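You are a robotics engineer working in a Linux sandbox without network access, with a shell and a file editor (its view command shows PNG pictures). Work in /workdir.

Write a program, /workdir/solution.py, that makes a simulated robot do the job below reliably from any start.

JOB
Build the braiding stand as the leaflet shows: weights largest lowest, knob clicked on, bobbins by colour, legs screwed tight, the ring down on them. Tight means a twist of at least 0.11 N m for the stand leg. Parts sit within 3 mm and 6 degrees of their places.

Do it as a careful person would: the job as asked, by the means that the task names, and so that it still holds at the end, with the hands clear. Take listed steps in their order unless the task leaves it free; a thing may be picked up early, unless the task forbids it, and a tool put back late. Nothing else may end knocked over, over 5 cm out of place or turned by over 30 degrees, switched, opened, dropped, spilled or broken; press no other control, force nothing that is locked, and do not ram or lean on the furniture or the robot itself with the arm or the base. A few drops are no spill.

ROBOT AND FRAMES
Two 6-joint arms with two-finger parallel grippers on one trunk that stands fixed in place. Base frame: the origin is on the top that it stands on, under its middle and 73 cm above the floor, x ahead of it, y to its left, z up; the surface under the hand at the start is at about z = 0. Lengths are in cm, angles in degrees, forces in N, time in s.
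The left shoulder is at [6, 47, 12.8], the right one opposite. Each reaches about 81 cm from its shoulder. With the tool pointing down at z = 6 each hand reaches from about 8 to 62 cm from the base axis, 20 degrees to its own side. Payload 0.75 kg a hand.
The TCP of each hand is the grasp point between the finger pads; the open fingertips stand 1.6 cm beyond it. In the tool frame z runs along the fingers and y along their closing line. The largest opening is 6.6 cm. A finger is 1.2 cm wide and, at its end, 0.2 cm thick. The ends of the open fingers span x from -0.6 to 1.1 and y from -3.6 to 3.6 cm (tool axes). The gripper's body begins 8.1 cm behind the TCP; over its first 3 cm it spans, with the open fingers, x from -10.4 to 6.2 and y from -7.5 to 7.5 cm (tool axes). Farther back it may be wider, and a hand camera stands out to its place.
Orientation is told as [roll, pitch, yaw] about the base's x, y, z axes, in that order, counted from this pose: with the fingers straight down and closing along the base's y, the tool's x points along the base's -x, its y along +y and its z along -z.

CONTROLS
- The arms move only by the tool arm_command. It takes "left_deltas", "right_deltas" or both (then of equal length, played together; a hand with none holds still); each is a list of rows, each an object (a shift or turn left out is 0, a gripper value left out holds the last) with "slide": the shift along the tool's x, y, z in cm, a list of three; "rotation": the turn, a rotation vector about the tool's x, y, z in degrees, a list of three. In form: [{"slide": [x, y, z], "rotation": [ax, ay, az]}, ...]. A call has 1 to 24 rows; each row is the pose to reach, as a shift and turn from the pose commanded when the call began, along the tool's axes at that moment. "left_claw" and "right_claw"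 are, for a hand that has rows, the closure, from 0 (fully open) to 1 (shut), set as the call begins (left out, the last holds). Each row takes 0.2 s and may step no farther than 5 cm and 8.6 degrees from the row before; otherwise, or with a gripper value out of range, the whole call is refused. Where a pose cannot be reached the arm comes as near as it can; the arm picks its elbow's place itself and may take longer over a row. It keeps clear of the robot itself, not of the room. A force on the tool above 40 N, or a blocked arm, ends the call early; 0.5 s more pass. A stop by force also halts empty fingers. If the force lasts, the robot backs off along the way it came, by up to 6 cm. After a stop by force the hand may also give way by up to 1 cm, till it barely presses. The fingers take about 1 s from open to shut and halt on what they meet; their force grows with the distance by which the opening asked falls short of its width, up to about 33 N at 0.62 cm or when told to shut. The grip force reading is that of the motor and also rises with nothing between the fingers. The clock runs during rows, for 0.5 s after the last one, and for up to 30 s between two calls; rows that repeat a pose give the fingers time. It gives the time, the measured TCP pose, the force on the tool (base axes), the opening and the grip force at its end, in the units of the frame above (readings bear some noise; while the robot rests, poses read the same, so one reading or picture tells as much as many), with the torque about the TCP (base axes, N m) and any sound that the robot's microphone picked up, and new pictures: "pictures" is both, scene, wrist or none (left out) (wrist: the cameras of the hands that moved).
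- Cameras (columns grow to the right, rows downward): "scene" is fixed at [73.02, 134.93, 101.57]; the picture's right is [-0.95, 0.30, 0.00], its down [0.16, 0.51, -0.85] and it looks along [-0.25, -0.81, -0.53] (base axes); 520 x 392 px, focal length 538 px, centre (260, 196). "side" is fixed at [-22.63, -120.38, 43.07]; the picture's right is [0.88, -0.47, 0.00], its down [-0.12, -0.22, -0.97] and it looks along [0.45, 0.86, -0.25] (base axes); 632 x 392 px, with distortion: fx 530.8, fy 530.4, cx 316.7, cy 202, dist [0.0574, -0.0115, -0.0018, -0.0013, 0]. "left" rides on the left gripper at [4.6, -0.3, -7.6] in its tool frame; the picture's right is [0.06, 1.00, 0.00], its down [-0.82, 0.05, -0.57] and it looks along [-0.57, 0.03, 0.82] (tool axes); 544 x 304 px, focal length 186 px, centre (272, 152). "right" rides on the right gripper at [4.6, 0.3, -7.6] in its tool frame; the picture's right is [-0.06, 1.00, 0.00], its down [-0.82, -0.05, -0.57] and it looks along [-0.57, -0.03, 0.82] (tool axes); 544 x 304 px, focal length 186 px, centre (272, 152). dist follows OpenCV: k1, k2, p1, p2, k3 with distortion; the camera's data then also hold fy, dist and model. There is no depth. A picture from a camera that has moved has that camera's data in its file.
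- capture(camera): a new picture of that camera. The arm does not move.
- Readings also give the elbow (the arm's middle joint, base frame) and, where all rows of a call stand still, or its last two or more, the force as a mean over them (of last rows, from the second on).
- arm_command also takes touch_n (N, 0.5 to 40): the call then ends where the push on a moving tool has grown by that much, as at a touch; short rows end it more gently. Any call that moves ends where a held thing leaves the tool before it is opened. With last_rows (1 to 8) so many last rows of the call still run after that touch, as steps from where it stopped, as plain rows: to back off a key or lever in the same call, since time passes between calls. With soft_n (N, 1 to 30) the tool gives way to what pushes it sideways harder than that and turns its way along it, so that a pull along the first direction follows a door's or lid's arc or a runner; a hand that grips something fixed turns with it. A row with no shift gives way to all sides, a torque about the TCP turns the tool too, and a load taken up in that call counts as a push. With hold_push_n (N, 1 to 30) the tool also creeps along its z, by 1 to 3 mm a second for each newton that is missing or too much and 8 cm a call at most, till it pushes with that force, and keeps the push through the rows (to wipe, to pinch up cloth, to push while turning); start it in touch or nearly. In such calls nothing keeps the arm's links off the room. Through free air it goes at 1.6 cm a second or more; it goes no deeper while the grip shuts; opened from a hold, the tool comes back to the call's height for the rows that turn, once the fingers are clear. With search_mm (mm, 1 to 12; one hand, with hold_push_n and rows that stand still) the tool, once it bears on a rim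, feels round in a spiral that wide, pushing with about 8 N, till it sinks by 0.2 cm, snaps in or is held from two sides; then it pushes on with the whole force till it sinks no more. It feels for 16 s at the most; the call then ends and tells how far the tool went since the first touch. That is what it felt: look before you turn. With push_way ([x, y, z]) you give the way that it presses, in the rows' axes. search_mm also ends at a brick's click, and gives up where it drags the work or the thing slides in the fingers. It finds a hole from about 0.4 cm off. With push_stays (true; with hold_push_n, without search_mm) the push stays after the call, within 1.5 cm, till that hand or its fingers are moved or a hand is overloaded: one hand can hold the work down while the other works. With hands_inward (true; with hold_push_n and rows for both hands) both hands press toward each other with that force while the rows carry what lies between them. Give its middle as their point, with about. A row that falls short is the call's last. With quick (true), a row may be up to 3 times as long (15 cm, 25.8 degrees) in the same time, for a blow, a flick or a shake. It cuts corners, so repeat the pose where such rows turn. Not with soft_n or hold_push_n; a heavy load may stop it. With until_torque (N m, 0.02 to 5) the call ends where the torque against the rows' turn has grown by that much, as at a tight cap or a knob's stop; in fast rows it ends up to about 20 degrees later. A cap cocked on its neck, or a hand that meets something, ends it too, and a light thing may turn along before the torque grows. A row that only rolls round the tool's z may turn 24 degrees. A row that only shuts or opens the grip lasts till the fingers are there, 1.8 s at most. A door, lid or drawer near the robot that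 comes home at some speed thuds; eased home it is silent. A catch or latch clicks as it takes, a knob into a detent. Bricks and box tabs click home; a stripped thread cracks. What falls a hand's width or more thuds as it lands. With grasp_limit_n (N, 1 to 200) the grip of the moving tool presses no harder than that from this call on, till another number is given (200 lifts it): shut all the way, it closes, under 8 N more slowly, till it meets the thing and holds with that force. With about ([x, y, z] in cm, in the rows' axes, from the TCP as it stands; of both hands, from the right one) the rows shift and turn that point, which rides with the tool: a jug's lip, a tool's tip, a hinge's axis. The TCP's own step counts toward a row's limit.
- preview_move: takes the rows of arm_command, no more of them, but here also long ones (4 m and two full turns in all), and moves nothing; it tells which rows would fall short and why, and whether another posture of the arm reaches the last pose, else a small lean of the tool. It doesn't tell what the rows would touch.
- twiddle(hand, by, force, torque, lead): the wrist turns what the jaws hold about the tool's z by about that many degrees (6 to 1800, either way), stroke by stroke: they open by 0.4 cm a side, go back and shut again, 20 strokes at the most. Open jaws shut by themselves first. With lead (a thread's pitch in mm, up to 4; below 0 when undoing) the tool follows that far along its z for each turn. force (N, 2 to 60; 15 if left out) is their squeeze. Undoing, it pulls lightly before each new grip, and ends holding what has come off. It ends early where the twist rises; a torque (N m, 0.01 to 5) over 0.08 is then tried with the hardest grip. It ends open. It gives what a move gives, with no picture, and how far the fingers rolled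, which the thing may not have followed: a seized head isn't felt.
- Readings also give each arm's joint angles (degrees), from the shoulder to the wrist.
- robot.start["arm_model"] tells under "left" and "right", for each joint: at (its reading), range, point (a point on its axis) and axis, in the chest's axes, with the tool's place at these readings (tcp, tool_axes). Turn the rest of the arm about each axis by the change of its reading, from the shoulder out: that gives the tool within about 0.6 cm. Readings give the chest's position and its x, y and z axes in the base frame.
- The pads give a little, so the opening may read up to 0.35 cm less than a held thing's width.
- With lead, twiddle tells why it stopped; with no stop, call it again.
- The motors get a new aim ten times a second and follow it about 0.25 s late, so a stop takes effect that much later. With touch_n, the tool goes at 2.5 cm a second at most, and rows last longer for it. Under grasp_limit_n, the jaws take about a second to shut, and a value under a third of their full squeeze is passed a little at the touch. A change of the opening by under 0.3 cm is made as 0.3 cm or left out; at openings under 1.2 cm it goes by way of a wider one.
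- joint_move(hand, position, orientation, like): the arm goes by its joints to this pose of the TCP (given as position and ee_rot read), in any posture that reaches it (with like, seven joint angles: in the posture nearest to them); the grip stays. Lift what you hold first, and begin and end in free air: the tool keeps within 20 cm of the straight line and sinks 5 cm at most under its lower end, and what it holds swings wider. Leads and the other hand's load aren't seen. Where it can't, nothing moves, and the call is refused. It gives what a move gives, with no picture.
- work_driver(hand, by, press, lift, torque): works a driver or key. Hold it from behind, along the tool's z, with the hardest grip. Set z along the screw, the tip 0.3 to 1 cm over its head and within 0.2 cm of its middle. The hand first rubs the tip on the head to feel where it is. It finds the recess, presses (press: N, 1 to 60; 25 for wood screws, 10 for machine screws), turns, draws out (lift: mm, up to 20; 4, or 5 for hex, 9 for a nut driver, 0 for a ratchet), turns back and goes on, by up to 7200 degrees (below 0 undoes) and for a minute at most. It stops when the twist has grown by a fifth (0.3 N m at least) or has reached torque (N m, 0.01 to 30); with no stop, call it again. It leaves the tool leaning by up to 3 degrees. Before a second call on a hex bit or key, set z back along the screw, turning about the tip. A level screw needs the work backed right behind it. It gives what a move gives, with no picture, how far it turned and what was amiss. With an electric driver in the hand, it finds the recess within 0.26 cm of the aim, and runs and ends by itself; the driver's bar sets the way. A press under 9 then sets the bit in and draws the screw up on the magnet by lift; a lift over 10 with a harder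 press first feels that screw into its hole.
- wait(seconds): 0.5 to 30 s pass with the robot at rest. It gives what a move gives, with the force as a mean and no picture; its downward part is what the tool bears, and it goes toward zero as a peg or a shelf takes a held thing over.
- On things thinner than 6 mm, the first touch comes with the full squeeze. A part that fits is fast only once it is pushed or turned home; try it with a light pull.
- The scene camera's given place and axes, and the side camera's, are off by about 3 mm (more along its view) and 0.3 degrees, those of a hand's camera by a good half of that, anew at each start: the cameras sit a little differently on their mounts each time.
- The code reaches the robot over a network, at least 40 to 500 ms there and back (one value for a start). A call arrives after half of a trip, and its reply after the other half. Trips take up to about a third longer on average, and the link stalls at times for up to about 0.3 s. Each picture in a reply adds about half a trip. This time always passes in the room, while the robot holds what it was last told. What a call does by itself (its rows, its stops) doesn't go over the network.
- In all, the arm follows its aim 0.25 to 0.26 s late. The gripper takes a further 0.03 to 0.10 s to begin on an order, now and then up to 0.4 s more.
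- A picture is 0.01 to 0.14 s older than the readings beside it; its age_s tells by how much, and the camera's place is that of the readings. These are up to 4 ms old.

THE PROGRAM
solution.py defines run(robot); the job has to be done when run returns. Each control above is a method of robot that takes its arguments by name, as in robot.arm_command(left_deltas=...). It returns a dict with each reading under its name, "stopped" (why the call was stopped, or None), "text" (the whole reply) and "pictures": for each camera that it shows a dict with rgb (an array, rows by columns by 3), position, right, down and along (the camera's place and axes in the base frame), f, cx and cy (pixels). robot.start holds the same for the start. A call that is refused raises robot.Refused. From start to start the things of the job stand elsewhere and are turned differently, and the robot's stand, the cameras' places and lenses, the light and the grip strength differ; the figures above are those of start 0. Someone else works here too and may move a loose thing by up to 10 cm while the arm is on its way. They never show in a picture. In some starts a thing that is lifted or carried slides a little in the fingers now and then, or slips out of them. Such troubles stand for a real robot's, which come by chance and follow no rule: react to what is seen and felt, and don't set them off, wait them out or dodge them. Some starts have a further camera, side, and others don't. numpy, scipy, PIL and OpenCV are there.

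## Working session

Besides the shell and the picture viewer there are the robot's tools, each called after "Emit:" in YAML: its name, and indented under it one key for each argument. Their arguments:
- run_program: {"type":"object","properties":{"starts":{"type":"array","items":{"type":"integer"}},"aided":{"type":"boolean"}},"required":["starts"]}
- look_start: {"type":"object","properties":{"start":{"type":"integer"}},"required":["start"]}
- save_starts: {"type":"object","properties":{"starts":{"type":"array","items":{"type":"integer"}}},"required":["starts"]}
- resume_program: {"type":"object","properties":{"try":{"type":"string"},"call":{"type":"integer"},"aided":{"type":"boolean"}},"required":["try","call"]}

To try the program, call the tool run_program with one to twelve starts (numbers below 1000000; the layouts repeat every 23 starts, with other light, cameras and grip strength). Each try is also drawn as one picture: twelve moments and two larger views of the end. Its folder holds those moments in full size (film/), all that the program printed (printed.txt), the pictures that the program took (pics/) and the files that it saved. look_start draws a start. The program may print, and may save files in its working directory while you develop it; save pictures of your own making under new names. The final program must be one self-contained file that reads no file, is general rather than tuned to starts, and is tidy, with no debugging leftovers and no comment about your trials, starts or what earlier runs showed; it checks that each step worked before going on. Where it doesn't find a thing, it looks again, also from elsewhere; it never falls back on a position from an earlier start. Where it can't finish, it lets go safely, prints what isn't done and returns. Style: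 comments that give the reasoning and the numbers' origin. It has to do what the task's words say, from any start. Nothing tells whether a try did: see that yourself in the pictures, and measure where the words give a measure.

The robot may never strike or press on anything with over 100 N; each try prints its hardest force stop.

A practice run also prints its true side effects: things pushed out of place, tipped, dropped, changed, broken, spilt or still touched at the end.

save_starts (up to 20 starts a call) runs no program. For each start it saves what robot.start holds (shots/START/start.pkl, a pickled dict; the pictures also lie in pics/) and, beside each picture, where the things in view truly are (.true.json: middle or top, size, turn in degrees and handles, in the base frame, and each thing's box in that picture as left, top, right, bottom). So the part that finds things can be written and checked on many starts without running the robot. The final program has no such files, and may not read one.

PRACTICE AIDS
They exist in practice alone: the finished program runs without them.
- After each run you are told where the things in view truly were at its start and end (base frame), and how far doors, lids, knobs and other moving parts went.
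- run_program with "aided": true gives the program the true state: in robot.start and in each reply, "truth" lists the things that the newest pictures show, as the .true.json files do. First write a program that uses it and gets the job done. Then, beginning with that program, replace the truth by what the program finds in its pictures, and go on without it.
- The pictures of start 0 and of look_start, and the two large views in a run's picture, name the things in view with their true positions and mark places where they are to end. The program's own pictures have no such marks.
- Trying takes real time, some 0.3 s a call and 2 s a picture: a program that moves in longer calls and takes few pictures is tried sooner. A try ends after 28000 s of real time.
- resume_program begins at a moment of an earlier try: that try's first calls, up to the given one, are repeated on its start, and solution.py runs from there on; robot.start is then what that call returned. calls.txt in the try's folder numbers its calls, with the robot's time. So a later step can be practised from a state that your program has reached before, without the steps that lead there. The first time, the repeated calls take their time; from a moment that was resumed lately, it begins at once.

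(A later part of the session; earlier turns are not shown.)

```bash
cd /workdir && cat src/a_head.py src/b_arm.py
```

```text
"""Builds the braiding stand with two soft, friction-bound arms.

Lengths are in cm and angles in degrees. A "pose" is a 4 x 4 matrix.
"""
from contextlib import suppress
from functools import cached_property
from itertools import product

import cv2
import numpy as np
from scipy.spatial.distance import cdist
from scipy.spatial.transform import Rotation

# ---------------------------------------------------------------- geometry

UP = np.array([0., 0., 1.])
TOOL_DOWN = np.diag([-1., 1., -1.])     # the tool's axes at roll = pitch = yaw = 0
norm = np.linalg.norm


def turn(vector):
    """Rotation matrix of a rotation vector."""
    return cv2.Rodrigues(np.radians(np.asarray(vector, float)))[0]


def turn_of(matrix):
    """Rotation vector of a rotation matrix."""
    return Rotation.from_matrix(matrix).as_rotvec(degrees=True)


def rot_y(angle):
    c, s = np.cos(np.radians(angle)), np.sin(np.radians(angle))
    return np.array([[c, 0, s], [0, 1, 0], [-s, 0, c]])


def rot_z(angle):
    c, s = np.cos(np.radians(angle)), np.sin(np.radians(angle))
    return np.array([[c, -s, 0], [s, c, 0], [0, 0, 1]])


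def pose(place=(0, 0, 0), axes=np.eye(3)):
    result = np.eye(4)
    result[:3, :3], result[:3, 3] = axes, place
    return result


def inverse(frame):
    return pose(-frame[:3, :3].T @ frame[:3, 3], frame[:3, :3].T)


def carry(frame, points):
    """Points given in a frame, expressed in that frame's parent."""
    return np.asarray(points, float) @ frame[:3, :3].T + frame[:3, 3]


def displaced(frame, change):
    """The frame shifted by change[:3] and turned about its own origin by change[3:]."""
    return pose(frame[:3, 3] + change[:3], turn(change[3:]) @ frame[:3, :3])


def difference(frame, reference):
    """The change that `displaced` needs to get from reference to frame."""
    return np.r_[frame[:3, 3] - reference[:3, 3], turn_of(frame[:3, :3] @ reference[:3, :3].T)]


def raised(frame, height):
    return pose(frame[:3, 3] + height * UP, frame[:3, :3])


def tool_axes(yaw, lean=0.):
    """Fingers down, closing line level, the tips leaning toward `yaw` by `lean`."""
    return rot_z(yaw) @ rot_y(-lean) @ TOOL_DOWN


def bearing(vector):
    return np.degrees(np.arctan2(vector[1], vector[0]))


def tilt_of(frame):
    """The angle between a frame's z axis and the upright."""
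    return np.degrees(np.arccos(np.clip(frame[2, 2], -1, 1)))


def heading(angle):
    return rot_z(angle)[:, 0]


def wrap(angle, period=360.):
    return (angle + period / 2) % period - period / 2


def lathe(profile, at=(0, 0, 0), sides=40):
    """Corners of an upright solid of revolution with the given (radius, height) profile."""
    angles = np.arange(sides) * 2 * np.pi / sides
    return np.vstack([np.c_[r * np.cos(angles), r * np.sin(angles), np.full(sides, z)]
                      for r, z in profile]) + at


def box(xs, ys, zs):
    return np.array([[x, y, z] for x in xs for y in ys for z in zs], float)


class Failure(Exception):
    """A step did not work, and may be tried again; the message says which."""


class GivenUp(Exception):
    """A step did not work in all its tries."""


# ---------------------------------------------------------------- the arm

class Arm:
    """Kinematics and friction-aware motion of one arm.

    Joint vectors are (waist, shoulder, elbow, forearm roll, wrist pitch, tool roll) as the motors
    read them. The hand truly lies elsewhere; `errors` holds what Calibration has learnt of that.
    """

    LOW = np.array([-170, -100, 19, -100, 12, -168])    # inside the joint ranges, and clear of the
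    HIGH = np.array([170, 67, 165, 100, 122, 168])      # stretched elbow and the straight wrist
    # Half the band in which an aim can move without its joint following, from slow ramps.
    FRICTION = np.array([.14, .75, .42, .17, .28, .08])

    def __init__(self, robot, side):
        self.robot, self.side = robot, side
        self.mirror = np.array([1, 1, 1, 1, 1, 1] if side == 'right' else [-1, 1, 1, -1, 1, -1])
        model = robot.start['arm_model'][side]
        points = np.array(model['point'])
        self.shoulder = points[1] + robot.start['chest position']
        upper = points[3] - points[1]
        self.upper = norm(upper)
        self.forearm = norm(points[5] - points[3])
        self.hand = norm(model['tcp'] - points[5])
        # The elbow is offset, so the upper arm leans by this much at a shoulder reading of zero.
        outward = heading(model['at'][0] * self.mirror[0])
        self.crook = np.degrees(np.arctan2(upper @ outward, upper[2])) - model['at'][1]
        self.errors = np.zeros(15)
        self.heard = ''
        self.read(robot.start)
        self.mount = inverse(self.read_pose) @ camera_pose(robot.start['pictures'][side])
        self.aim = self.q.copy()
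        self.aim_known = True
        self.middle = np.zeros(6)           # of each joint's friction band, as aim minus reading
        self.middle_doubt = np.full(6, .3)  # its variance
        self.load = self.held = None        # the kind of part in the fingers, and its pose in the tool

    def chain(self, q):
        """The tool's pose for these joint angles, and its derivative by them."""
        waist = rot_z(q[0])
        forearm = waist @ rot_y(q[1] + q[2])
        rolled = forearm @ rot_z(q[3])
        axes = rolled @ rot_y(q[4]) @ rot_z(q[5])
        elbow = self.shoulder + self.upper * (waist @ rot_y(q[1] + self.crook))[:, 2]
        wrist = elbow + self.forearm * forearm[:, 2]
        tcp = wrist + self.hand * axes[:, 2]
        spin = np.array([UP, waist[:, 1], waist[:, 1], forearm[:, 2], rolled[:, 1], axes[:, 2]])
        lever = tcp - np.array([self.shoulder, self.shoulder, elbow, wrist, wrist, wrist])
        return pose(tcp, axes), np.vstack([np.radians(np.cross(spin, lever)).T, spin.T])

    def angles(self, tool):
        """Elbow-up joint angles for a pose; beyond reach, those of the stretched arm."""
        span = tool[:3, 3] - self.hand * tool[:3, 2] - self.shoulder
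        a, b = self.upper, self.forearm
        bend = np.arccos(np.clip((span @ span - a * a - b * b) / (2 * a * b), -1, 1))
        lean = (np.arctan2(norm(span[:2]), span[2])
                - np.arctan2(b * np.sin(bend), a + b * np.cos(bend)))
        q = [bearing(span), np.degrees(lean) - self.crook, np.degrees(bend) + self.crook]
        rest = (rot_z(q[0]) @ rot_y(q[1] + q[2])).T @ tool[:3, :3]
        return np.array(q + [bearing(rest[:, 2]), np.degrees(np.arccos(np.clip(rest[2, 2], -1, 1))),
                             bearing([-rest[2, 0], rest[2, 1]])])

    def joint_errors(self, q, errors):
        """True minus read joint angles: an offset each, and sag that grows with the lever."""
        lever = -self.chain(q)[1][2]
        return errors[:6] + lever * np.array([0, errors[6], errors[7], 0, errors[8], 0])

    def tool(self, q=None, errors=None):
        """Where the tool truly is at these readings."""
        q = self.q if q is None else q
        errors = self.errors if errors is None else errors
        return self.chain(q + self.joint_errors(q, errors))[0]

    def lens(self, errors=None):
        """The camera's true pose in the tool's frame."""
        return displaced(self.mount, (self.errors if errors is None else errors)[9:])

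    def readings_for(self, tool):
        """The readings at which the tool truly has this pose."""
        q = self.angles(tool)
        return q - self.joint_errors(q, self.errors)

    def margin(self, tool):
        """Degrees left to the nearest joint limit at this pose; below zero it is out of reach."""
        q = self.readings_for(tool)
        return min((q - self.LOW).min(), (self.HIGH - q).min())

    def refined(self, q, read_pose):
        """Joint readings (rounded to 0.1 degree) sharpened by a finer reading of the pose."""
        at, jacobian = self.chain(q)
        weight = 1 / np.array([.012, .012, .012, .04, .04, .04])
        rows = np.vstack([jacobian * weight[:, None], np.eye(6) / .04])
        wanted = np.r_[difference(read_pose, at) * weight, np.zeros(6)]
        return q + np.linalg.lstsq(rows, wanted, rcond=None)[0]

    def read(self, reply):
        side = self.side
        axes = Rotation.from_euler('xyz', reply[side + '_ee_rot'], degrees=True).as_matrix()
        self.read_pose = pose(reply[side + '_position'], axes @ TOOL_DOWN)
        joints = np.delete(reply[side + '_joint angles'], 2) * self.mirror
        self.q = self.refined(joints, self.read_pose)
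        self.width = reply[side + '_grip_width']
        self.force = np.array(reply[side + '_contact_force'])
        self.heard += str(reply.get('heard') or '')
        self.reply = reply

    def rows_between(self, before, aim):
        """A row may step 5 cm and 8.6 degrees, or 24 degrees if it only rolls."""
        step, joints = difference(self.chain(aim)[0], self.chain(before)[0]), abs(aim - before)
        if norm(step[:3]) < 4.8 and joints.max() < 23 and (norm(step[3:]) < 8.3 or not joints[:5].any()):
            return [aim]
        half = (before + aim) / 2
        return self.rows_between(before, half) + self.rows_between(half, aim)

    def send(self, aims, **options):
        """Plays a list of joint aims in as many rows and calls as that takes."""
        rows = [row for before, aim in zip([self.aim] + aims, aims) for row in self.rows_between(before, aim)]
        while rows:
            # Rotation vectors are ambiguous at half a turn, so a call stays under that.
            count = max(1, sum(abs(row[5] - self.aim[5]) < 170 for row in rows[:24]))
            batch, rows = rows[:count], rows[count:]
            back = inverse(self.chain(self.aim)[0])
            steps = [back @ self.chain(q)[0] for q in batch]
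            deltas = [{'slide': s[:3, 3].round(4).tolist(), 'rotation': turn_of(s[:3, :3]).round(4).tolist()}
                      for s in steps]
            self.read(self.robot.arm_command(**{self.side + '_deltas': deltas}, **options))
            self.aim = batch[-1].copy()
            if 'out of reach' in self.reply['text']:
                self.aim, self.aim_known = self.q + self.middle, False
                raise Failure(f'the {self.side} arm fell short of a pose')
            if self.reply['stopped']:       # the robot then takes the measured pose as its aim
                self.aim, self.aim_known = self.q.copy(), False
                if 'until_torque' in options:
                    return
                raise Failure(f"the {self.side} arm was stopped: {self.reply['stopped']}")

    def follow(self, path, free=True):
        """Moves through a list of joint readings; `free` says that nothing is in touch.

        Each aim leads its reading by the friction in the direction of travel, so all joints set
        off together and the tool keeps to the path. Joints that stay rest mid-band.
        """
        start, aims = self.q.copy(), []
        way = np.zeros(6)
        for before, q in zip([start] + path[:-1], path):
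            way = np.where(abs(q - before) > .02, np.sign(q - before), way)
            aims.append(q + self.middle + way * self.FRICTION)
        self.send(aims)
        # The arm's weight shifts the bands as it moves, by about a degree in 50 cm.
        self.middle_doubt += (.02 * norm(self.chain(self.q)[0][:3, 3] - self.chain(start)[0][:3, 3])) ** 2
        if free:
            self.learn_bands(way, abs(self.q - start) > .2)

    def learn_bands(self, way, moved):
        """Where a joint came to rest in free air tells where its friction band now lies."""
        self.middle_doubt += .07 ** 2
        # The motors' aim scatters by about 0.07 cm at the tool, which is much for a stretched elbow.
        scatter = .07 * norm(np.linalg.pinv(self.chain(self.q)[1])[:, :3], axis=1)
        gain = moved * self.middle_doubt / (self.middle_doubt + .12 ** 2 + scatter ** 2)
        self.middle += gain * (self.aim - self.q - way * self.FRICTION - self.middle)
        self.middle_doubt *= 1 - gain

    def relax(self):
        """Takes the push off whatever the tool touches."""
        self.send([self.q + self.middle] * 2)

    def renew_aim(self):
        """After a stop the robot's aim is known only roughly; joint_move gives it an exact one."""
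        if not self.aim_known:
            self.aim = self.q + self.middle
            at = self.chain(self.aim)[0]
            angles = Rotation.from_matrix(at[:3, :3] @ TOOL_DOWN).as_euler('xyz', degrees=True)
            with suppress(self.robot.Refused):
                self.read(self.robot.joint_move(hand=self.side, position=at[:3, 3].tolist(),
                                                orientation=angles.tolist(),
                                                like=self.reply[self.side + '_joint angles']))
                self.aim_known = True

    def tour(self, stops, pace=3.5, free=True):
        """Moves through joint readings at up to `pace` cm a row, easing in and out."""
        fine = np.vstack([np.linspace(a, b, 6, endpoint=False) for a, b in zip([self.q] + stops, stops)]
                         + stops[-1:])
        poses = [self.chain(q)[0] for q in fine]
        steps = np.array([difference(b, a) for a, b in zip(poses, poses[1:])])
        rows = np.maximum(norm(steps[:, :3], axis=1) / pace, norm(steps[:, 3:], axis=1) / 7.5)
        rows = np.r_[0, np.cumsum(rows + 1e-6)]
        count = int(rows[-1] * np.pi / 2) + 1       # the easing's peak speed is pi / 2 of its mean
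        times = rows[-1] * (1 - np.cos(np.pi * np.arange(1, count + 1) / count)) / 2
        self.follow(list(np.array([np.interp(times, rows, joint) for joint in fine.T]).T), free)

    def straight(self, goal, pace=2., free=True):
        start = self.tool()
        change = difference(goal, start)
        self.tour([self.readings_for(displaced(start, change * t)) for t in (.25, .5, .75, 1)], pace, free)

    def slopes_at(self, point):
        """Where a point of the tool is, and how it and the tool's yaw change with each joint."""
        tool, jacobian = self.tool(), self.chain(self.q + self.joint_errors(self.q, self.errors))[1]
        swing = np.radians(np.cross(jacobian[3:].T, tool[:3, :3] @ point)).T
        return carry(tool, point), np.vstack([jacobian[:3] + swing, jacobian[5]])

    def nudge(self, rise, free=False):
        """Raises or lowers the tool by the shoulder alone: the other joints stick, so it cannot stray."""
        change = rise / self.chain(self.q)[1][2, 1]
        way, start, aim = np.sign(change), self.q[1], self.aim.copy()
        edge = self.q[1] + self.middle[1] + way * self.FRICTION[1]
        aim[1] = way * max(way * edge, way * aim[1]) + change
        self.send(list(np.linspace(self.aim, aim, 3 + int(abs(aim[1] - self.aim[1]) / .4))[1:]))
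        if free and abs(self.q[1] - start) > .2:
            self.learn_bands(way, np.eye(6)[1])

    def dither(self, change):
        """Shakes the wrist's three joints to rest at changed readings.

        From rest these joints stick and then jump by half a degree. A dying shake lands within
        0.15 degrees instead, and mid-band, where they stay put while the shoulder moves.
        """
        wrist = np.array([0, 0, 0, 1, 1, .5])
        waist, middle = self.q[0], self.q + np.r_[0, 0, 0, change] + self.middle
        self.send([middle + wrist * swing for swing in (1.2, 1.2, -.9, -.9, .6, .6, -.35, -.35, 0)])
        # The waist should have stayed; if it crept along, its aim lay beyond its band.
        crept = np.sign(self.q[0] - waist) * (abs(self.q[0] - waist) > .08)
        self.middle_doubt[0] += (self.q[0] - waist) ** 2
        self.learn_bands(crept * np.eye(6)[0], np.array([abs(crept), 0, 1, 1, 1, 1]))

    def poise(self, goal, point, gap, slack):
        """Hovers `gap` over a goal, so that a nudge down lands a point of the tool within `slack`."""
        target, shaken, coarse = carry(goal, point), False, 0
        for round_ in range(14):
            here, slopes = self.slopes_at(point)
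            over = here[2] - target[2]
            miss = (target - here + slopes[:3, 1] / slopes[2, 1] * over)[:2]
            log('   poise %.2f %.2f' % (norm(miss), over))  #D
            if max(norm(miss), norm(difference(goal, self.tool())[3:5]) / 8) > .4 + .1 * coarse:
                self.follow([self.readings_for(goal) + np.eye(6)[1] * gap / slopes[2, 1]])
                shaken, coarse = False, coarse + 1
            elif not -.3 < over - gap < .4:
                self.nudge(gap - over, free=True)
            elif norm(miss) > slack + .012 * round_ or not shaken:
                yaw = difference(goal, self.tool())[5]
                self.dither(np.linalg.solve(slopes[[0, 1, 3], 3:], [*miss, yaw]).clip(-4, 4))
                shaken = True
            else:
                return

    def sink(self, point, height):
        """Nudges down till a point of the tool is under a height or bears on something.

        Two nudges without headway press with about 10 N; a part slides in the fingers at 20 N.
        """
        level, stalls = self.slopes_at(point)[0][2], 0
        while level > height and stalls < 2:
            self.nudge(-.3)
            before, level = level, self.slopes_at(point)[0][2]
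            stalls = stalls + 1 if before - level < .07 else 0
            log('   sink %.2f F %.0f' % (level, self.force[2]))  #D
        return level <= height

    def press(self, force):
        """Presses harder, some 4 N a nudge, till a catch snaps or the force is reached."""
        with suppress(Failure):     # the robot's own stop at 40 N may end it too
            for _ in range(8):
                if 'snap' not in self.heard and self.force[2] < force:
                    self.nudge(-.3)
                    log('   press', self.tool()[2, 3], self.force, self.heard)  #D

    def grip(self, width):
        """Opens or shuts to a width; zero squeezes with the full force."""
        width = min(width, OPEN)
        if abs(self.width - width) > .15 or width == 0:
            rows = 3 + int(abs(self.width - width) * .8)
            self.send([self.aim] * rows, **{self.side + '_claw': 1 - width / OPEN})

    def has_lost_load(self):
        return self.width < self.load.width - .9 or 'left the tool' in str(self.reply['stopped'])

    def look(self):
        picture = self.robot.capture(camera=self.side)['pictures'][self.side]
        self.q = self.refined(self.q, camera_pose(picture) @ inverse(self.mount))
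        return View(picture, self)
```

```bash
cd /workdir && cat src/g_plan.py exp/drop2.py exp/dev.py tools/mk.sh tools/st.py tools/ev.py; ls runs | tail -20
```

```text
# ---------------------------------------------------------------- keeping clear and in reach

# Obstacles are upright cylinders (x, y, radius, top). These are the robot's own post and the arms' feet,
# with the room that it keeps around them according to preview_move.
ROBOT = [(-1, 0, 6.5, 11), (-6, 0, 5, 99)] + [(5.8, y, r, top) for y in (-47, 47) for r, top in ((11, 8.8), (6.5, 18))]
FINGERTIPS = np.array([0, 0, TIP])
YAWS = np.arange(0, 360, 15)
BLOCKED = 22        # the cost at which the hand would begin to press on an obstacle; see `crowding`


def hand_points(width):
    """Points on the hand's outside in the tool's frame, from its data sheet and its own pictures."""
    finger = []
    for z in np.linspace(TIP, -7, 9):
        root = min(1, (TIP - z) / 5.9)
        finger.append(box(np.array([-1, 0, 1]) * (.6 + 2.2 * root), width / 2 + np.array([0, .2 + 2.4 * root]), (z,)))
    finger = np.vstack(finger)
    rail = box((-2.2, 2.2), np.linspace(-7.5, 7.5, 11), (-7.5,))
    camera = box((4.2, 6.2), (-1, 1), (-7.6,))
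    housing = box((-11, -9, -7, -5), (-2.3, 0, 2.3), (-8.3, -12.5))
    return np.vstack([finger, finger * [1, -1, 1], rail, camera, housing, lathe([(3.5, -13), (3.5, -20)], sides=8)])


def crowding(tool, points, obstacles):
    """A cost that begins 2 cm from an obstacle and grows steeply under 0.5 cm."""
    at = carry(tool, points)
    near = obstacles[(norm(obstacles[:, :2] - tool[:2, 3], axis=1) < obstacles[:, 2] + 20)
                     & (obstacles[:, 3] > at[:, 2].min() - 2)]
    gaps = np.maximum(cdist(at[:, :2], near[:, :2]) - near[:, 2], at[:, 2:] - near[:, 3]).min(0)
    costs = .5 * np.maximum(2 - gaps, 0) ** 2 + 30 * np.maximum(.5 - gaps, 0)
    return np.sort(costs)[-3:].sum()


def strain(arm, tool):
    """A cost for postures that work badly: a stretched elbow or a straight wrist magnify all errors."""
    if arm.margin(tool) < 2:
        return np.inf
    q = arm.readings_for(tool)
    return (max(0, 55 - q[2]) / 12) ** 2 + (max(0, 30 - q[4]) / 10) ** 2 + (q[5] / 170) ** 2


def stance_costs(arm, kind, hold, frames, rise, obstacles):
    """For each frame, the cost of holding a part there and of hovering over it."""
    points, costs = hand_points(kind.opening), []
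    for frame in frames:
        tool = frame @ hold
        cost = max(strain(arm, raised(tool, rise)), strain(arm, tool))
        if cost == np.inf or carry(tool, points[points[:, 2] < -5])[:, 2].min() < .8:   # its body on the table
            costs.append(np.inf)
        else:       # best is an upright hand, with both fingertips at one height and the camera low
            costs.append(cost + crowding(tool, points, obstacles)
                         + ((180 - tilt_of(tool)) / 20) ** 2 + (tool[2, 1] / .14) ** 2 + 5 * max(0, tool[2, 0]))
    return np.array(costs)


def set_downs(kind, hold, target):
    """For each of YAWS, the frame in which a part so held is let go at an upright target.

    The hand can lean by 52 degrees before its camera nears the table. A part that was taken from its
    side is then still tipped by up to 25; it rights itself from up to 41.
    """
    tip = TOOL_DOWN @ hold[:3, :3].T if by_its_ends(hold) else turn(max(0, 180 - tilt_of(hold) - 52) * hold[:3, 1])
    return [kind.resting(target[:3, 3], target[:3, :3] @ rot_z(yaw) @ tip) for yaw in YAWS]


class Move:
    """A way to carry a part: the arm, the tool's pose in the part's frame, and that frame at both ends."""

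    def __init__(self, cost=np.inf, arm=None, hold=None, source=None, target=None):
        self.cost, self.arm, self.hold, self.source, self.target = cost, arm, hold, source, target


def best_move(arms, kind, frame, target, rise, obstacles):
    """The cheapest Move between two frames; `rise` is how far over the target the part must hover."""
    best = Move()
    # Round parts may be turned at will; the ring's holes only line up at each quarter turn.
    allowed = (YAWS[:, None] - YAWS) % 90 == 0 if kind is RING else True
    for arm, source in product(arms, kind.ends(frame)):
        sources = [source @ pose(axes=rot_z(yaw)) for yaw in YAWS]
        # With the hand on its side no picture would guide it onto a peg, but the table will do.
        for hold in kind.grasps + (kind.side_grasps(tilt_of(source)) if target[2, 3] == 0 else []):
            # A part that is taken by its ends still has to be stood up by a further move.
            taking = stance_costs(arm, kind, hold, sources, 3, obstacles) + 14 * by_its_ends(hold)
            if taking.min() >= best.cost:
                continue
            targets = set_downs(kind, hold, target)
            costs = np.where(allowed, taking[:, None] + stance_costs(arm, kind, hold, targets, rise, obstacles), np.inf)
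            i, k = np.unravel_index(costs.argmin(), costs.shape)
            if costs[i, k] < best.cost:
                spin = pose(axes=rot_z(YAWS[i]))
                best = Move(costs[i, k], arm, spin @ hold, source, targets[k] @ spin.T)
    return best


def within_reach(arm, tool, pivot):
    """Tilts a pose toward the shoulder, about a point of the tool, till the arm can reach it."""
    foot = carry(tool, pivot)
    tilt = pose(foot, turn(-1.5 * np.cross(UP, heading(bearing(foot - arm.shoulder))))) @ pose(-foot)
    for _ in range(35):
        q = arm.readings_for(tool)
        if q[2] > 27 and q[4] < 118:
            break
        tool = tilt @ tool
    return tool


def plumb_line(arm, tool, heights):
    """Joint readings that hold the tool at these heights over a pose, as upright as reach allows."""
    pivot = arm.held[:3, 3] if arm.load else FINGERTIPS
    return [arm.readings_for(within_reach(arm, raised(tool, height), pivot)) for height in heights]


def find_route(arm, goal, obstacles, lift):
    """Joint readings that lead up by at least `lift`, across and down to a goal, clear of obstacles."""
    points = hand_points(arm.width)
    if arm.load:
        points = np.vstack([points, carry(arm.held, arm.load.points)])

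    def cost(q):
        return crowding(arm.tool(q), points, obstacles) + 100 * ((q < arm.LOW - 3) | (q > arm.HIGH + 3)).any()

    def column(tool):
        stops = plumb_line(arm, tool, heights)
        return stops, np.cumsum([cost(q) for q in stops]) + .1 * heights

    heights = np.arange(0, 25, 2.)
    (up, up_costs), (down, down_costs) = column(arm.tool()), column(goal)
    pairs = [(i, k) for i in (0, 1, 2, 3, 5, 7, 9, 12) for k in (0, 1, 2, 3, 5, 7, 9, 12) if heights[i] >= lift]
    least, route = np.inf, None
    for i, k in sorted(pairs, key=lambda pair: up_costs[pair[0]] + down_costs[pair[1]]):
        a, b = up[i], down[k]
        # Straight across in joint space, or with the waist turning first or last.
        for detour, bends in ((0, [a, b]), (1, [a, np.r_[b[0], a[1:]], b]), (1, [a, np.r_[a[0], b[1:]], b])):
            total = up_costs[i] + down_costs[k] + detour
            for first, second in zip(bends, bends[1:]):
                step = difference(arm.chain(second)[0], arm.chain(first)[0])
                count = 3 + int(norm(step[:3]) / 1.5 + abs(second - first)[5] / 10)
                for q in np.linspace(first, second, count)[1:-1]:
                    total += cost(q) if total < least else 0
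            if total < least:
                least, route = total, up[1:i + 1] + bends[1:-1] + down[k::-1]
    log('  route %.1f' % least, len(route))  #D
    return route


def gaze(arm, target, distance, yaw):
    """A pose that shows a place in the middle of the strip which the fingers leave free."""
    for lean in range(0, 50, 5):
        axes = tool_axes(yaw, lean)
        tool = pose(target - distance * axes @ rot_y(-9) @ UP - axes @ arm.lens()[:3, 3], axes)
        if arm.margin(tool) > 5:
            return tool
    return None



# ---- development: deliberate drops on the way, to practise the recovery
plain_take, plain_install, plain_build = Builder.take, Builder.install, Builder.build
def noted_install(self, kind, seat, top):
    self.dropping = self.rng.random() < (.25 if kind in WEIGHTS else .6 if kind is KNOB else 0 if kind is RING else .35)
    self.goal = (seat, top)
    return plain_install(self, kind, seat, top)
def dropping_take(self, part, move):
    if not plain_take(self, part, move): return False
    if not self.dropping: return True
    self.dropping = False; arm, rng, kind = move.arm, self.rng, part.kind
    r = rng.random(); frac = 0 if r < .25 else 1 if r > .85 else rng.uniform(.3, .85)
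    seat, top = self.goal
    goal = raised(move.target, top + 2 - seat[2]) @ move.hold
    stops = [arm.q] + find_route(arm, goal, self.obstacles(), 0)
    fine = np.vstack([np.linspace(a, b, 30) for a, b in zip(stops, stops[1:])])
    xy = np.array([arm.chain(q)[0][:2, 3] for q in fine]); s = np.r_[0, np.cumsum(norm(np.diff(xy, axis=0), axis=1))]
    at = lambda d: fine[min(len(fine) - 1, np.searchsorted(s, d))]
    if frac: arm.tour([at(s[-1] * frac * t) for t in (.1, .3, .5, .7, 1)])
    if frac == 1:
        self.look_at_load(arm); arm.straight(self.tool_for(arm, raised(move.target, top + .5 - seat[2])))
    aims = [arm.aim] * 4 if frac == 1 else [at(s[-1] * frac + 2.5 * k) + arm.middle for k in (1, 2, 3, 3)] if frac else [q + arm.middle for q in plumb_line(arm, arm.tool(), (.5, 1, 1.5, 1.5))]
    with suppress(Failure): arm.send(aims, **{arm.side + '_claw': max(0, 1 - (kind.width + .7) / OPEN)})
    log('DROP', kind.name, '%.2f' % frac, arm.tool()[:3, 3])
    arm.reply['stopped'] = 'the held thing left the tool'
    raise Failure('dropped on purpose')
def seeded_build(self):
    global KIT
    self.rng = np.random.default_rng(int(abs(self.left.q[0] * 100 + self.right.q[0] * 1000)))
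    if 'w' in SKIP: KIT = KIT[5:]; self.click_knob = lambda: None
    if 'b' in SKIP: KIT = [k for k in KIT if k not in BOBBINS.values()]
    plain_build(self)
Builder.take, Builder.install, Builder.build = dropping_take, noted_install, seeded_build

# ================================================================ development only
import pickle, time, traceback
np.set_printoptions(precision=2, suppress=True, linewidth=200)
LOG = open('log.txt', 'w') if 'NOLOG' not in globals() else None
REC = None
def log(*a):
    if LOG: print('%4d' % (len(REC.calls) if REC else 0), *a, file=LOG, flush=True)
class Recorder:
    def __init__(s, robot):
        s.robot, s.start, s.Refused, s.calls = robot, robot.start, robot.Refused, []
    def __getattr__(s, name):
        f = getattr(s.robot, name)
        def call(**kw):
            r = f(**kw); slim = dict(r)
            if r.get('pictures'):
                slim['pictures'] = {k: {**p, 'rgb': cv2.imencode('.png', p['rgb'], [cv2.IMWRITE_PNG_COMPRESSION, 1])[1]} for k, p in r['pictures'].items()}
            s.calls.append((name, kw, slim))
            if r.get('stopped') or r.get('heard'): log('** stopped:', r.get('stopped'), 'heard:', r.get('heard'))
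            return r
        return call
    def dump(s, **more):
        pickle.dump(dict(start=s.start, calls=s.calls, **more), open('rec.pkl', 'wb'))
STATES = {}
def shot(view, tag, *models, s=2):
    if not LOG: return
    o = cv2.resize(view.rgb, None, fx=s, fy=s, interpolation=cv2.INTER_CUBIC)
    for frame, pieces in models:
        for p in pieces:
            c = carry(frame, in_front(frame, p.corners))
            if len(c) < 3: continue
            h = cv2.convexHull(view.pixels(c).astype(np.float32))
            cv2.polylines(o, [(((h + .5) * s - .5).clip(-3e4, 3e4) * 16).astype(np.int32)], True, (0, 0, 255), 1, cv2.LINE_AA, 4)
    cv2.imwrite('s%04d_%s.jpg' % (len(REC.calls), tag), o[..., ::-1], [cv2.IMWRITE_JPEG_QUALITY, 90])
    import copy
    STATES[len(REC.calls)] = dict(state=BUILDER.calibration.state.copy(), spread=BUILDER.calibration.spread.copy(), held=view.arm.held, load=view.arm.load and view.arm.load.name, seated=[(k.name, p) for k, p in BUILDER.seated])
def show_world(b):
    if not LOG: return
    o = np.full((800, 560, 3), 255, np.uint8); f = lambda p: (int(60 + p[0] * 6), int(370 - p[1] * 6))
    for x, y, r, t in sorted(b.obstacles().tolist(), key=lambda c: c[3]):
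        if r < 100: cv2.circle(o, f((x, y)), max(1, int(r * 6)), (int(max(0, 230 - t * 8)),) * 3, -1)
    for p in b.loose:
        if p.worth > .5: cv2.putText(o, '%s%.0f' % (p.kind.name[:3], p.worth * 100), f(p.place), 0, .4, (0, 0, 255))
    cv2.imwrite('s%04d_world.jpg' % len(REC.calls), o)
    log('world', [(p.kind.name, p.place.round(1).tolist(), round(float(p.worth), 2)) for p in b.loose if p.worth > .55])
plain_run, plain_init, plain_print = run, Builder.__init__, print
def noted_init(s, robot):
    global BUILDER
    BUILDER = s; plain_init(s, robot)
Builder.__init__ = noted_init
def print(*a, **k):
    plain_print(*a, **k)
    if 'file' not in k: log('NOT DONE', *a)
def run(robot):
    global REC
    REC = Recorder(robot); t0 = time.time()
    try:
        plain_run(REC); log('DONE')
    except Exception:
        log(traceback.format_exc()); plain_print(traceback.format_exc()[-400:])
    finally:
        log('real %.0f cpu %.0f' % (time.time() - t0, time.process_time())); REC.dump(states=STATES)
#!/bin/bash
# usage: mk.sh [skip letters w b l] [extra files]
cd /workdir; S="$1"; shift; (cat src/[a-y]_*.py exp/dev.py "$@"; echo; echo "SKIP = '$S'") > solution.py; python3 -c "import ast;ast.parse(open('solution.py').read())"
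import sys,re,glob,numpy as np
# per run: one line with calls per step, pecks, failures
for d in sorted(sum([glob.glob('/workdir/runs/%s*'%a) for a in sys.argv[1:]],[])):
    L=open(d+'/log.txt').read().split('\n'); out=[]; cur=None
    for l in L:
        w=l.split()
        if len(w)<2 or not w[0].isdigit(): continue
        if w[1] in('INSTALL','TIGHTEN','DONE','NOT'):
            if cur: out.append('%s%d%s'%(cur[0],int(w[0])-cur[1],cur[2]))
            cur=[(w[2][:3] if w[1]=='INSTALL' else 'T'),int(w[0]),''] if w[1] in('INSTALL','TIGHTEN') else None
        elif cur:
            if w[1]=='peck' and 'False' in l: cur[2]+='x'
            if w[1]=='FAILURE': cur[2]+='F'
            if w[1]=='world': cur[2]+='S'
            if w[1] in('left','right'): cur[2]+=w[1][0].upper()
    print(d.split('/')[-1],' '.join(out),'|',' '.join(x[5:] for x in L[-3:] if 'DONE' in x or 'real' in x))
    for l in L:
        if 'FAILURE' in l or 'crack' in l or 'thud' in l or 'Error' in l or ('** stopped' in l and 'torque grew' not in l and 'snap' not in l): print('    ',l[:150])
import sys,glob
# the events of a run, without the routine lines: RUN_startN [from [to]]
d=glob.glob('/workdir/runs/'+sys.argv[1])[0]; lo=int(sys.argv[2]) if len(sys.argv)>2 else 0; hi=int(sys.argv[3]) if len(sys.argv)>3 else 99999
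for l in open(d+'/log.txt'):
    w=l.split()
    if len(w)<2 or not w[0].isdigit() or not lo<=int(w[0])<=hi: continue
    if w[1] in('sink','poise','route','base','board','world','load','press','seat','triangle','stroke','Traceback') or (w[1]=='stance' and float(w[2])<9) or (w[1]=='peck' and 'True' in l) or 'snap' in l or 'torque grew' in l: continue
    print(' '.join(w)[:int(sys.argv[4]) if len(sys.argv)>4 else 110])
025_start57
025_start58
025_start59
025_start61
025_start66
026_start0
026_start1
026_start10
026_start14
026_start16
026_start2
026_start3
026_start5
026_start6
026_start8
027_start16
028_start16
028_start18
028_start20
028_start9
```

```bash
cd /workdir && ls runs/028_start20 | grep -v '^s0' ; ls runs/028_start20/film; python3 tools/st.py 028; tail -5 runs/028_start20/log.txt; cat runs/028_start20/printed.txt | head
```

```text
calls.txt
film
film.png
log.txt
pics
printed.txt
rec.pkl
solution.py
00_0s.png
01_37s.png
02_72s.png
03_124s.png
04_183s.png
05_257s.png
06_320s.png
07_449s.png
08_622s.png
09_771s.png
10_907s.png
11_1050s.png
028_start16 lar27R lar33R sma25RF sma26R kno30R yel82RFSRR yel26R red31R red29R gre91RFSRRRx gre88RFSRRxx blu29R blu31R | DONE real 655 cpu 117
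      140 FAILURE dropped on purpose
      217 FAILURE dropped on purpose
      385 FAILURE dropped on purpose
      476 FAILURE dropped on purpose
028_start18 lar58RFSR lar28R sma53RFSR sma54RFSR kno83RFSRRR yel65RFSRR yel188SSSSR | DONE real 610 cpu 196
       77 FAILURE dropped on purpose
      163 FAILURE dropped on purpose
      215 FAILURE dropped on purpose
      271 ** stopped: None heard: thud
      271 FAILURE dropped on purpose
      353 FAILURE dropped on purpose
028_start20 lar54RFSR lar27R sma30R sma29R kno29R yel31L yel30R red68RFSR red31R gre80RFSLL gre84RFSRR blu27R blu30R | DONE real 551 cpu 110
       76 FAILURE dropped on purpose
      307 FAILURE dropped on purpose
      407 FAILURE dropped on purpose
      486 FAILURE dropped on purpose
028_start9 lar26R lar60RFSR sma26R sma27R kno33R yel32L yel29R red30R red164SSSRFSL | DONE real 538 cpu 159
      105 FAILURE dropped on purpose
      426 FAILURE the right arm fell short of a pose
 610   base 0.94 95 [-0.01 -0.    0.02  0.02  0.02 -0.02]
 610  seat [-0.01  0.1   0.07] 
 613   route 0.3 2
 614 DONE
 614 real 551 cpu 110
```

```bash
cd /workdir && cat src/c_vision.py src/d_base.py
```

```text
# ---------------------------------------------------------------- seeing

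OPEN = 6.6      # the fingers' largest opening
TIP = 1.6       # the fingertips beyond the TCP
GAMMA = 2.2     # of the pictures' encoding

# Directions in log colour. Ratios of channels hardly change with shade or exposure.
BRIGHT = np.ones(3) / 3
REDDER = np.array([1., -1., 0.])    # legs and red marks against wood
WARMER = np.array([1., 0., -1.])    # brass against wood, wood against steel
WOODEN = (REDDER + WARMER) / 2      # wood against the green table, also where the sun bleaches it
GREYER = np.array([.5, -1., .5])    # paper and dark plastic against the green table
ANY = np.zeros(3)                   # any change, where the background is not known


def camera_pose(picture):
    axes = np.c_[picture['right'], picture['down'], picture['along']]
    return pose(picture['position'], Rotation.from_matrix(axes).as_matrix())


def grid(height, xs=(-4, 74), ys=(-70, 56), step=.5):
    """A level grid of places; by default all of the table that the arms can reach."""
    x, y = np.meshgrid(np.arange(*xs, step), np.arange(*ys, step), indexing='ij')
    return np.dstack([x, y, np.full(x.shape, height)])


def finger_solids(width):
    """Blade and knuckle of both fingers in the tool's frame, traced in the hand's own pictures."""
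    blade = np.vstack([box((-.65, .65), (0, .25), (TIP + .1,)), box((-1.75, 1.75), (2.3,), (-3.5,)),
                       box((-2.2, 2.8), (.25,), (-5,)), box((-2,), (.3, 2.6), (-7,))])
    knuckle = box((1, 2.9), (.25, 2.7), (-5.05, -7))
    return [(solid + [0, width / 2, 0]) * [1, sign, 1] for solid in (blade, knuckle) for sign in (-1, 1)]


def in_front(frame, corners):
    """The corners of what is left of a convex solid when it is cut off 1.5 cm before the camera."""
    depth = carry(frame, corners)[:, 2] - 1.5
    front = depth > 0
    share = (depth[front, None] / (depth[front, None] - depth[~front]))[..., None]
    cuts = corners[front, None] + share * (corners[~front] - corners[front, None])
    return np.vstack([corners[front], cuts.reshape(-1, 3)])


class Piece:
    """A convex solid, or a flat mark on one, whose outline a picture should show.

    `colour` is the direction in log colour that is higher inside than outside, by `least` or more;
    without it the piece only hides others. `trust` weighs its edge points.
    """

    def __init__(self, corners, colour=None, least=.08, trust=1., layer=0, fine=False, facing=0):
        self.corners, self.colour, self.least, self.trust = corners, colour, least, trust
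        self.layer = layer      # -1: lies under all else, 0: ordered by distance, 1: a mark on top
        self.fine = fine        # too close to another edge to be told from it at a distance
        self.facing = facing    # a mark shows only from above (1) or from below (-1)
        self.middle = corners.mean(0)


class View:
    """A hand camera's picture, with the arm's readings at that moment."""

    def __init__(self, picture, arm):
        self.arm, self.q, self.width = arm, arm.q.copy(), arm.width
        self.rgb, self.focal = picture['rgb'], picture['f']
        self.centre = np.array([picture['cx'], picture['cy']]) - .5
        self.log = np.log(self.rgb.astype(np.float32) + 10)     # the offset tames noise in the dark
        self.hidden = np.zeros(self.rgb.shape[:2], np.uint8)
        for solid in finger_solids(arm.width):
            self.paint(self.hidden, carry(inverse(arm.lens()), solid), 4)
        self.fingers = self.hidden.copy()
        if arm.load:
            self.hide(arm.load, arm.tool() @ arm.held, 7)

    @property
    def camera(self):
        return self.arm.tool(self.q) @ self.arm.lens()

    def pixels(self, points):
        """Pixel places of points in the camera's frame."""
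        return points[..., :2] / np.maximum(points[..., 2:], .3) * self.focal + self.centre

    def span(self, length, place):
        """A length at a place in the room, in pixels; at least 2."""
        return max(2, length * self.focal / norm(place - self.camera[:3, 3]))

    def has_in_sight(self, place, radius):
        """Whether a level circle lies in the picture, clear of the fingers and near enough to be told."""
        return self.colours(lathe([(radius, 0)], place, 8)[None])[1].all() and norm(self.camera[:3, 3] - place) < 45

    def paint(self, mask, corners, margin):
        """Marks a convex solid, given in the camera's frame, in a mask."""
        corners = in_front(np.eye(4), corners)
        if len(corners) > 2:
            hull = cv2.convexHull(self.pixels(corners).clip(-5e3, 5e3).round().astype(np.int32))
            cv2.fillConvexPoly(mask, hull, 1)
            cv2.polylines(mask, [hull], True, 1, 2 * margin)

    def shows(self, pixels, hidden=None):
        """Which of these pixels lie in the picture and clear of the fingers."""
        hidden = self.hidden if hidden is None else hidden
        at = pixels.round().astype(int)
        inside = ((at > 1) & (at < np.array(hidden.shape[::-1]) - 2)).all(-1)
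        inside[inside] = hidden[at[inside][:, 1], at[inside][:, 0]] == 0
        return inside

    def sample(self, pixels):
        """Log colours at a two-dimensional array of pixel places."""
        return cv2.remap(self.log, pixels.astype(np.float32), None, cv2.INTER_LINEAR,
                         borderMode=cv2.BORDER_REPLICATE)

    def colours(self, points):
        """Log colours at a two-dimensional array of places in the room, and which are in sight."""
        seen = carry(inverse(self.camera), points)
        pixels = self.pixels(seen).clip(-9, 9999)
        return self.sample(pixels), self.shows(pixels) & (seen[..., 2] > .5)

    @cached_property
    def table(self):
        """The table's log colour: that of the greener half of the ground in sight."""
        ground, seen = self.colours(grid(0, (5, 55), (-55, 45), 1.))
        ground = ground[seen] if seen.any() else np.zeros((1, 3))
        return np.median(ground[ground @ REDDER <= np.median(ground @ REDDER)], axis=0)

    def tints(self, points):
        """Like `colours`, but counted from the table's colour."""
        colours, seen = self.colours(points)
        return colours - self.table, seen

    @cached_property
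    def bare(self):
        """A mask of the pixels that show bare table."""
        tints = cv2.GaussianBlur(self.log, (0, 0), 1) - self.table
        return (tints @ GREYER < .06) & (abs(tints @ WARMER) < .13)

    def is_bare(self, place):
        """Whether bare table shows all around a place that is in sight."""
        column, row = self.pixels(carry(inverse(self.camera), place)).round().astype(int)
        return self.bare[row - 2:row + 3, column - 2:column + 3].all()

    def outline(self, frame, corners, gap):
        """Points `gap` pixels apart on a convex solid's outline, and the outward normals there."""
        corners = in_front(frame, corners)
        seen = carry(frame, corners)
        if len(corners) < 3:
            return np.zeros((0, 3)), np.zeros((0, 2))
        pixels = self.pixels(seen)
        a = cv2.convexHull(pixels.astype(np.float32), returnPoints=False)[:, 0]
        b = np.roll(a, -1)
        sides = pixels[b] - pixels[a]
        lengths = norm(sides, axis=1) + 1e-9
        ends = np.r_[0, np.cumsum(lengths)]
        along = np.arange(gap / 2, ends[-1], gap)
        k = np.searchsorted(ends, along) - 1
        t = (along - ends[k]) / lengths[k]
        t = t * seen[a[k], 2] / (t * seen[a[k], 2] + (1 - t) * seen[b[k], 2])   # undo perspective
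        points = corners[a[k]] + (corners[b[k]] - corners[a[k]]) * t[:, None]
        return points, np.c_[sides[k, 1], -sides[k, 0]] / lengths[k, None]

    def edges(self, pixels, normals, colours, reach):
        """Offset along each normal of the best colour step within reach, and that step's size."""
        offsets = np.arange(-reach - 3, reach + 3.01, .5)
        line = pixels[:, None] + normals[:, None] * offsets[None, :, None]
        aside = .8 * np.c_[-normals[:, 1], normals[:, 0]][:, None]
        # A lens blurs light, not its logarithm: only in linear light does an edge stay in its place.
        light = np.exp(GAMMA * (self.sample(line + aside) + self.sample(line - aside)) / 2)
        profile = light / light.mean(1, keepdims=True) / GAMMA
        taps = np.arange(-6, 7) * .5
        kernel = -taps * np.exp(-(taps / .9) ** 2 / 2)
        step = cv2.filter2D(profile, -1, kernel[None] / kernel[kernel > 0].sum())[:, 5:-5]
        step = np.where(colours.any(1)[:, None], (step * colours[:, None]).sum(2), norm(step, axis=2))
        offsets = offsets[6:-6]
        left, mid, right = step[:, :-2], step[:, 1:-1], step[:, 2:]
        score = np.where((mid > left) & (mid >= right), mid * np.exp(-.7 * (offsets / reach) ** 2), 0)
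        best = np.arange(len(pixels)), score.argmax(1)
        a, b, c = left[best], mid[best], right[best]
        peak = offsets[best[1]] + (.25 * (a - c) / np.minimum(a - 2 * b + c, -1e-6)).clip(-.5, .5)
        return peak, np.where(score[best] > 0, b, 0)

    def visible(self, frame, pieces, hidden):
        """The pieces' outline points that are in sight, their normals, and the piece of each."""
        hidden, found = hidden.copy(), []
        for k in sorted(range(len(pieces)), key=lambda k: (-pieces[k].layer, norm(carry(frame, pieces[k].middle)))):
            piece, ray = pieces[k], carry(frame, pieces[k].middle)
            turned_away = piece.facing and piece.facing * frame[:3, 2] @ ray > -.25 * norm(ray)
            if piece.colour is not None and not turned_away:
                points, normals = self.outline(frame, piece.corners, 2.)
                keep = self.shows(self.pixels(carry(frame, points)), hidden)
                found.append((points[keep], normals[keep], np.full(keep.sum(), k)))
            if piece.layer == 0:
                self.paint(hidden, carry(frame, piece.corners), 2)
        return (np.concatenate(column) for column in zip(*found))

    @cached_property
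    def creases(self):
        """For each of eight directions, from 0 to 1, how plainly an edge crosses it at each pixel."""
        right, down = (cv2.Sobel(self.log, -1, *order) / 8 for order in ((1, 0), (0, 1)))
        slopes = np.array([norm(right * x + down * y, axis=2) for x, y, _ in map(heading, np.arange(8) * 22.5)])
        return ramp(slopes - np.roll(slopes, 4, axis=0), 0, .15) * (self.hidden == 0)

    def sweep(self, frame, pieces, reach):
        """Slides a model from a frame in the room across the picture by up to `reach` cm.

        Gives the best score, and the frame that has it.
        """
        frame = inverse(self.camera) @ frame
        points, normals, _ = self.visible(frame, pieces, self.hidden)
        scale = self.focal / max(frame[2, 3], 5)
        steps = np.arange(-int(reach * scale), reach * scale, dtype=int)
        shifts = np.stack(np.meshgrid(steps, steps), -1).reshape(-1, 1, 2)
        at = (self.pixels(carry(frame, points)).round().astype(int) + shifts).clip(0, np.array(self.hidden.shape[::-1]) - 1)
        ways = np.round(bearing(normals.T) / 22.5).astype(int) % 8
        scores = (self.creases[ways, at[..., 1], at[..., 0]] - .3).sum(1)
        return scores.max(), self.camera @ pose((*shifts[scores.argmax(), 0] / scale, 0)) @ frame

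    def match(self, frame, pieces, reach, hidden):
        """Pairs the pieces' visible outline points with edges of the picture."""
        points, normals, which = self.visible(frame, pieces, hidden)
        pixels = self.pixels(carry(frame, points))
        if not len(points):
            return points, normals, pixels, which, np.zeros(0)
        colours = np.array([np.zeros(3) if p.colour is None else p.colour for p in pieces])
        offsets, steps = self.edges(pixels, normals, colours[which], reach)
        trust = np.array([p.trust for p in pieces])[which]
        trust[steps < np.array([p.least for p in pieces])[which]] = 0
        return points, normals, pixels + normals * offsets[:, None], which, trust

    def fit(self, pieces, guess, spread, reaches, hidden=None, start=None):
        """Moves a model, from a guess in the camera's frame, till its outlines lie on edges.

        `spread` is the guess's covariance; `reaches` are the search distances in pixels, round by
        round. Neighbouring edge points share their errors, so each counts as good to only 0.8 px.
        """
        hidden = self.hidden if hidden is None else hidden
        prior, frame = np.linalg.inv(spread), guess if start is None else start
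        for reach in reaches:
            points, normals, targets, which, trust = self.match(frame, pieces, reach, hidden)
            scale = max(.8, reach * .3)
            for _ in range(3):
                seen = carry(frame, points)
                miss = ((targets - self.pixels(seen)) * normals).sum(1)
                depth = seen[:, 2:]
                slope = self.focal / depth * np.c_[normals, -(normals * seen[:, :2]).sum(1) / depth[:, 0]]
                rows = np.c_[slope, np.radians(np.cross(seen - frame[:3, 3], slope))]
                weight = trust / (1 + (miss / scale) ** 2) ** 2 / scale ** 2
                information = rows.T @ (rows * weight[:, None]) + prior
                pull = rows.T @ (miss * weight) - prior @ difference(frame, guess)
                frame = displaced(frame, np.linalg.solve(information, pull))
        return Fit(frame, np.linalg.inv(information), which, (trust > 0) & (abs(miss) < 1.2))

    def fit_placed(self, pieces, guess, spread, reaches, aside=(0, 0, 0)):
        """Like `fit`, but all in the room's frame; the search starts `aside` of the guess."""
        camera = self.camera
        back, axes = inverse(camera), np.kron(np.eye(2), camera[:3, :3])
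        fit = self.fit(pieces, back @ guess, axes.T @ spread @ axes, reaches, start=back @ pose(aside) @ guess)
        return Fit(camera @ fit.frame, axes @ fit.spread @ axes.T, fit.which, fit.good)

    def hide(self, kind, frame, margin):
        """Leaves a part's pixels out of all later fits."""
        self.paint(self.hidden, carry(inverse(self.camera) @ frame, kind.points), margin)


class Fit:
    """A model's pose, that pose's covariance, and how well the picture bears it out."""

    def __init__(self, frame, spread, which, good):
        self.frame, self.spread, self.which, self.good = frame, spread, which, good
        self.count = int(good.sum())

    def share(self, pieces=None):
        """The part of the (chosen) pieces' visible outline that lies on an edge."""
        good = self.good if pieces is None else self.good[np.isin(self.which, pieces)]
        return good.sum() / (len(good) + 4)

    def merit(self):
        """Ranks unlike models: a plain one that fits a part of a thing explains fewer of its edges."""
        return self.count * self.share() ** 2


def spread_of(shift, tilt, axes=np.eye(3)):
    """Covariance of a pose whose errors along and about the given axes have these sizes."""
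    root = np.zeros((6, 6))
    root[:3, :3], root[3:, 3:] = axes * shift, axes * tilt
    return root @ root.T


# ---------------------------------------------------------------- the base as a calibration target

# Sizes of the kit, measured in the hand cameras' pictures. The base's frame has its origin on the
# table under the rod, and the red triangle on its -y side.
BOARD, BOARD_TOP = 11.5, 2.2
ROD_TOP, PIN_TOP, STUD_TOP = 8.2, 4.4, 3.6
STUDS = np.array([[4, -4], [4, 4], [-4, 4], [-4, -4]], float)
PINS = np.array([rot_z(90 * k)[:2, :2] @ at for k in range(4) for at in ([3.1, -9.21], [9.21, -3.1])])
PIN_COLOURS = ['yellow', 'blue', 'green', 'red'] * 2    # the leaflet, anticlockwise from the triangle


def peg(radius, top, at, bottom=BOARD_TOP):
    return lathe([(radius, bottom), (radius, top - .1), (radius - .1, top)], (*at, 0), 16)


def base_pieces(seated=()):
    """The base's outlines; the parts that are seated on it, as (kind, place), hide some of them."""
    def covered(at):
        return max([place[2] + kind.height for kind, place in seated
                    if norm(place[:2] - at) < 1 and kind is not RING], default=BOARD_TOP)

    board = np.vstack([box((-r, r), (-r, r), zs)
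                       for r, zs in ((BOARD - .2, (0, BOARD_TOP)), (BOARD, (.2, BOARD_TOP - .2)))])
    pegs = ([(.39, ROD_TOP, (0, 0), -.5 * WARMER - .6 * BRIGHT)]
            + [(.25, PIN_TOP, at, .6 * WARMER - .5 * BRIGHT) for at in PINS]
            + [(.37, STUD_TOP, at, -WARMER) for at in STUDS])
    return ([Piece(board, WOODEN, .06, trust=.5, layer=-1)]
            + [Piece(lathe([(kind.radius + .1, 0), (kind.radius + .1, kind.height)], place))
               for kind, place in seated]
            + [Piece(peg(radius, top, at, covered(at)), colour)
               for radius, top, at, colour in pegs if covered(at) < top - .5])


class Calibration:
    """A Kalman filter for both arms' reading errors and the base's place, fed by views of the base.

    The state holds the 15 errors of each arm (6 joint offsets, 3 sags, 6 for the camera's mount),
    then x, y and yaw of the base.
    """

    ARM_DOUBT = np.r_[[2.5] * 6, [.7] * 3, [.2] * 3, [.2] * 3]      # as the robot's data sheet has it
    ARM_DRIFT = np.r_[[.01] * 6, np.zeros(9)]
    VIEW_NOISE = np.diag(np.r_[[.03] * 3, [.08] * 3] ** 2)          # what the error model leaves over

    def __init__(self, arms):
        self.slots = {arm: slice(15 * k, 15 * k + 15) for k, arm in enumerate(arms)}
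        self.state = np.zeros(33)
        self.spread = np.diag(np.r_[self.ARM_DOUBT, self.ARM_DOUBT, 1, 1, 1] ** 2)
        for arm, slot in self.slots.items():
            arm.errors = self.state[slot]       # a view into the state, so the arms stay up to date

    @property
    def base(self):
        return self.base_pose(self.state)

    @staticmethod
    def base_pose(state):
        return pose((state[30], state[31], 0), rot_z(state[32]))

    def set_base(self, place, doubt):
        """Starts afresh from a rough (x, y, yaw) that is good to about `doubt` cm."""
        self.state[30:] = place
        self.spread[30:], self.spread[:, 30:] = 0, 0
        self.spread[30:, 30:] = np.diag([doubt, doubt, 3 * doubt]) ** 2

    def loosen(self, doubt):
        """The base stands loose: a touch may have shifted it by about this much."""
        self.spread[30:, 30:] += np.diag([doubt, doubt, 4 * doubt]) ** 2

    def seen_from(self, view, state):
        errors = state[self.slots[view.arm]]
        return inverse(view.arm.tool(view.q, errors) @ view.arm.lens(errors)) @ self.base_pose(state)

    def slopes(self, function):
        """A pose that depends on the state, and its derivative by the state."""
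        now = function(self.state)
        return now, np.array([difference(function(self.state + step), now) / .01
                              for step in .01 * np.eye(33)]).T

    def observe(self, view, pieces, hidden=None, start=None):
        """Fits the base in a view and learns from it; returns None if the picture does not agree."""
        guess, slopes = self.slopes(lambda state: self.seen_from(view, state))
        expected = slopes @ self.spread @ slopes.T + self.VIEW_NOISE
        # Search as far as the base's corners can be off. Thin pegs only help once the board is near.
        doubt = np.sqrt(np.trace(expected[:3, :3])) + .2 * np.sqrt(np.trace(expected[3:, 3:]))
        reach = 2 * doubt * view.focal / norm(guess[:3, 3])
        rough = [r for r in (20, 14, 10) if r < 1.5 * reach]
        if rough:
            board = pieces[:1] + [piece for piece in pieces if piece.colour is None]
            start = view.fit(board, guess, expected, rough, hidden, start).frame
        fit = view.fit(pieces, guess, expected, (6, 4, 3, 2, 2), hidden, start)
        log('  base %.2f %d' % (fit.share(), fit.count), difference(fit.frame, guess))  #D
        if fit.count < 60 or fit.share() < .55:
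            return None
        gain = self.spread @ slopes.T @ np.linalg.inv(expected)
        change = gain @ difference(fit.frame, guess)
        self.state += change
        self.spread += gain @ (fit.spread - expected) @ gain.T
        # Linearising over a large correction is off by some 5 % of it; that much is left open.
        drift = np.r_[self.ARM_DRIFT, self.ARM_DRIFT, .005, .005, .01]
        self.spread = (self.spread + self.spread.T) / 2 + np.diag((.05 * change) ** 2 + drift ** 2)
        return fit
```

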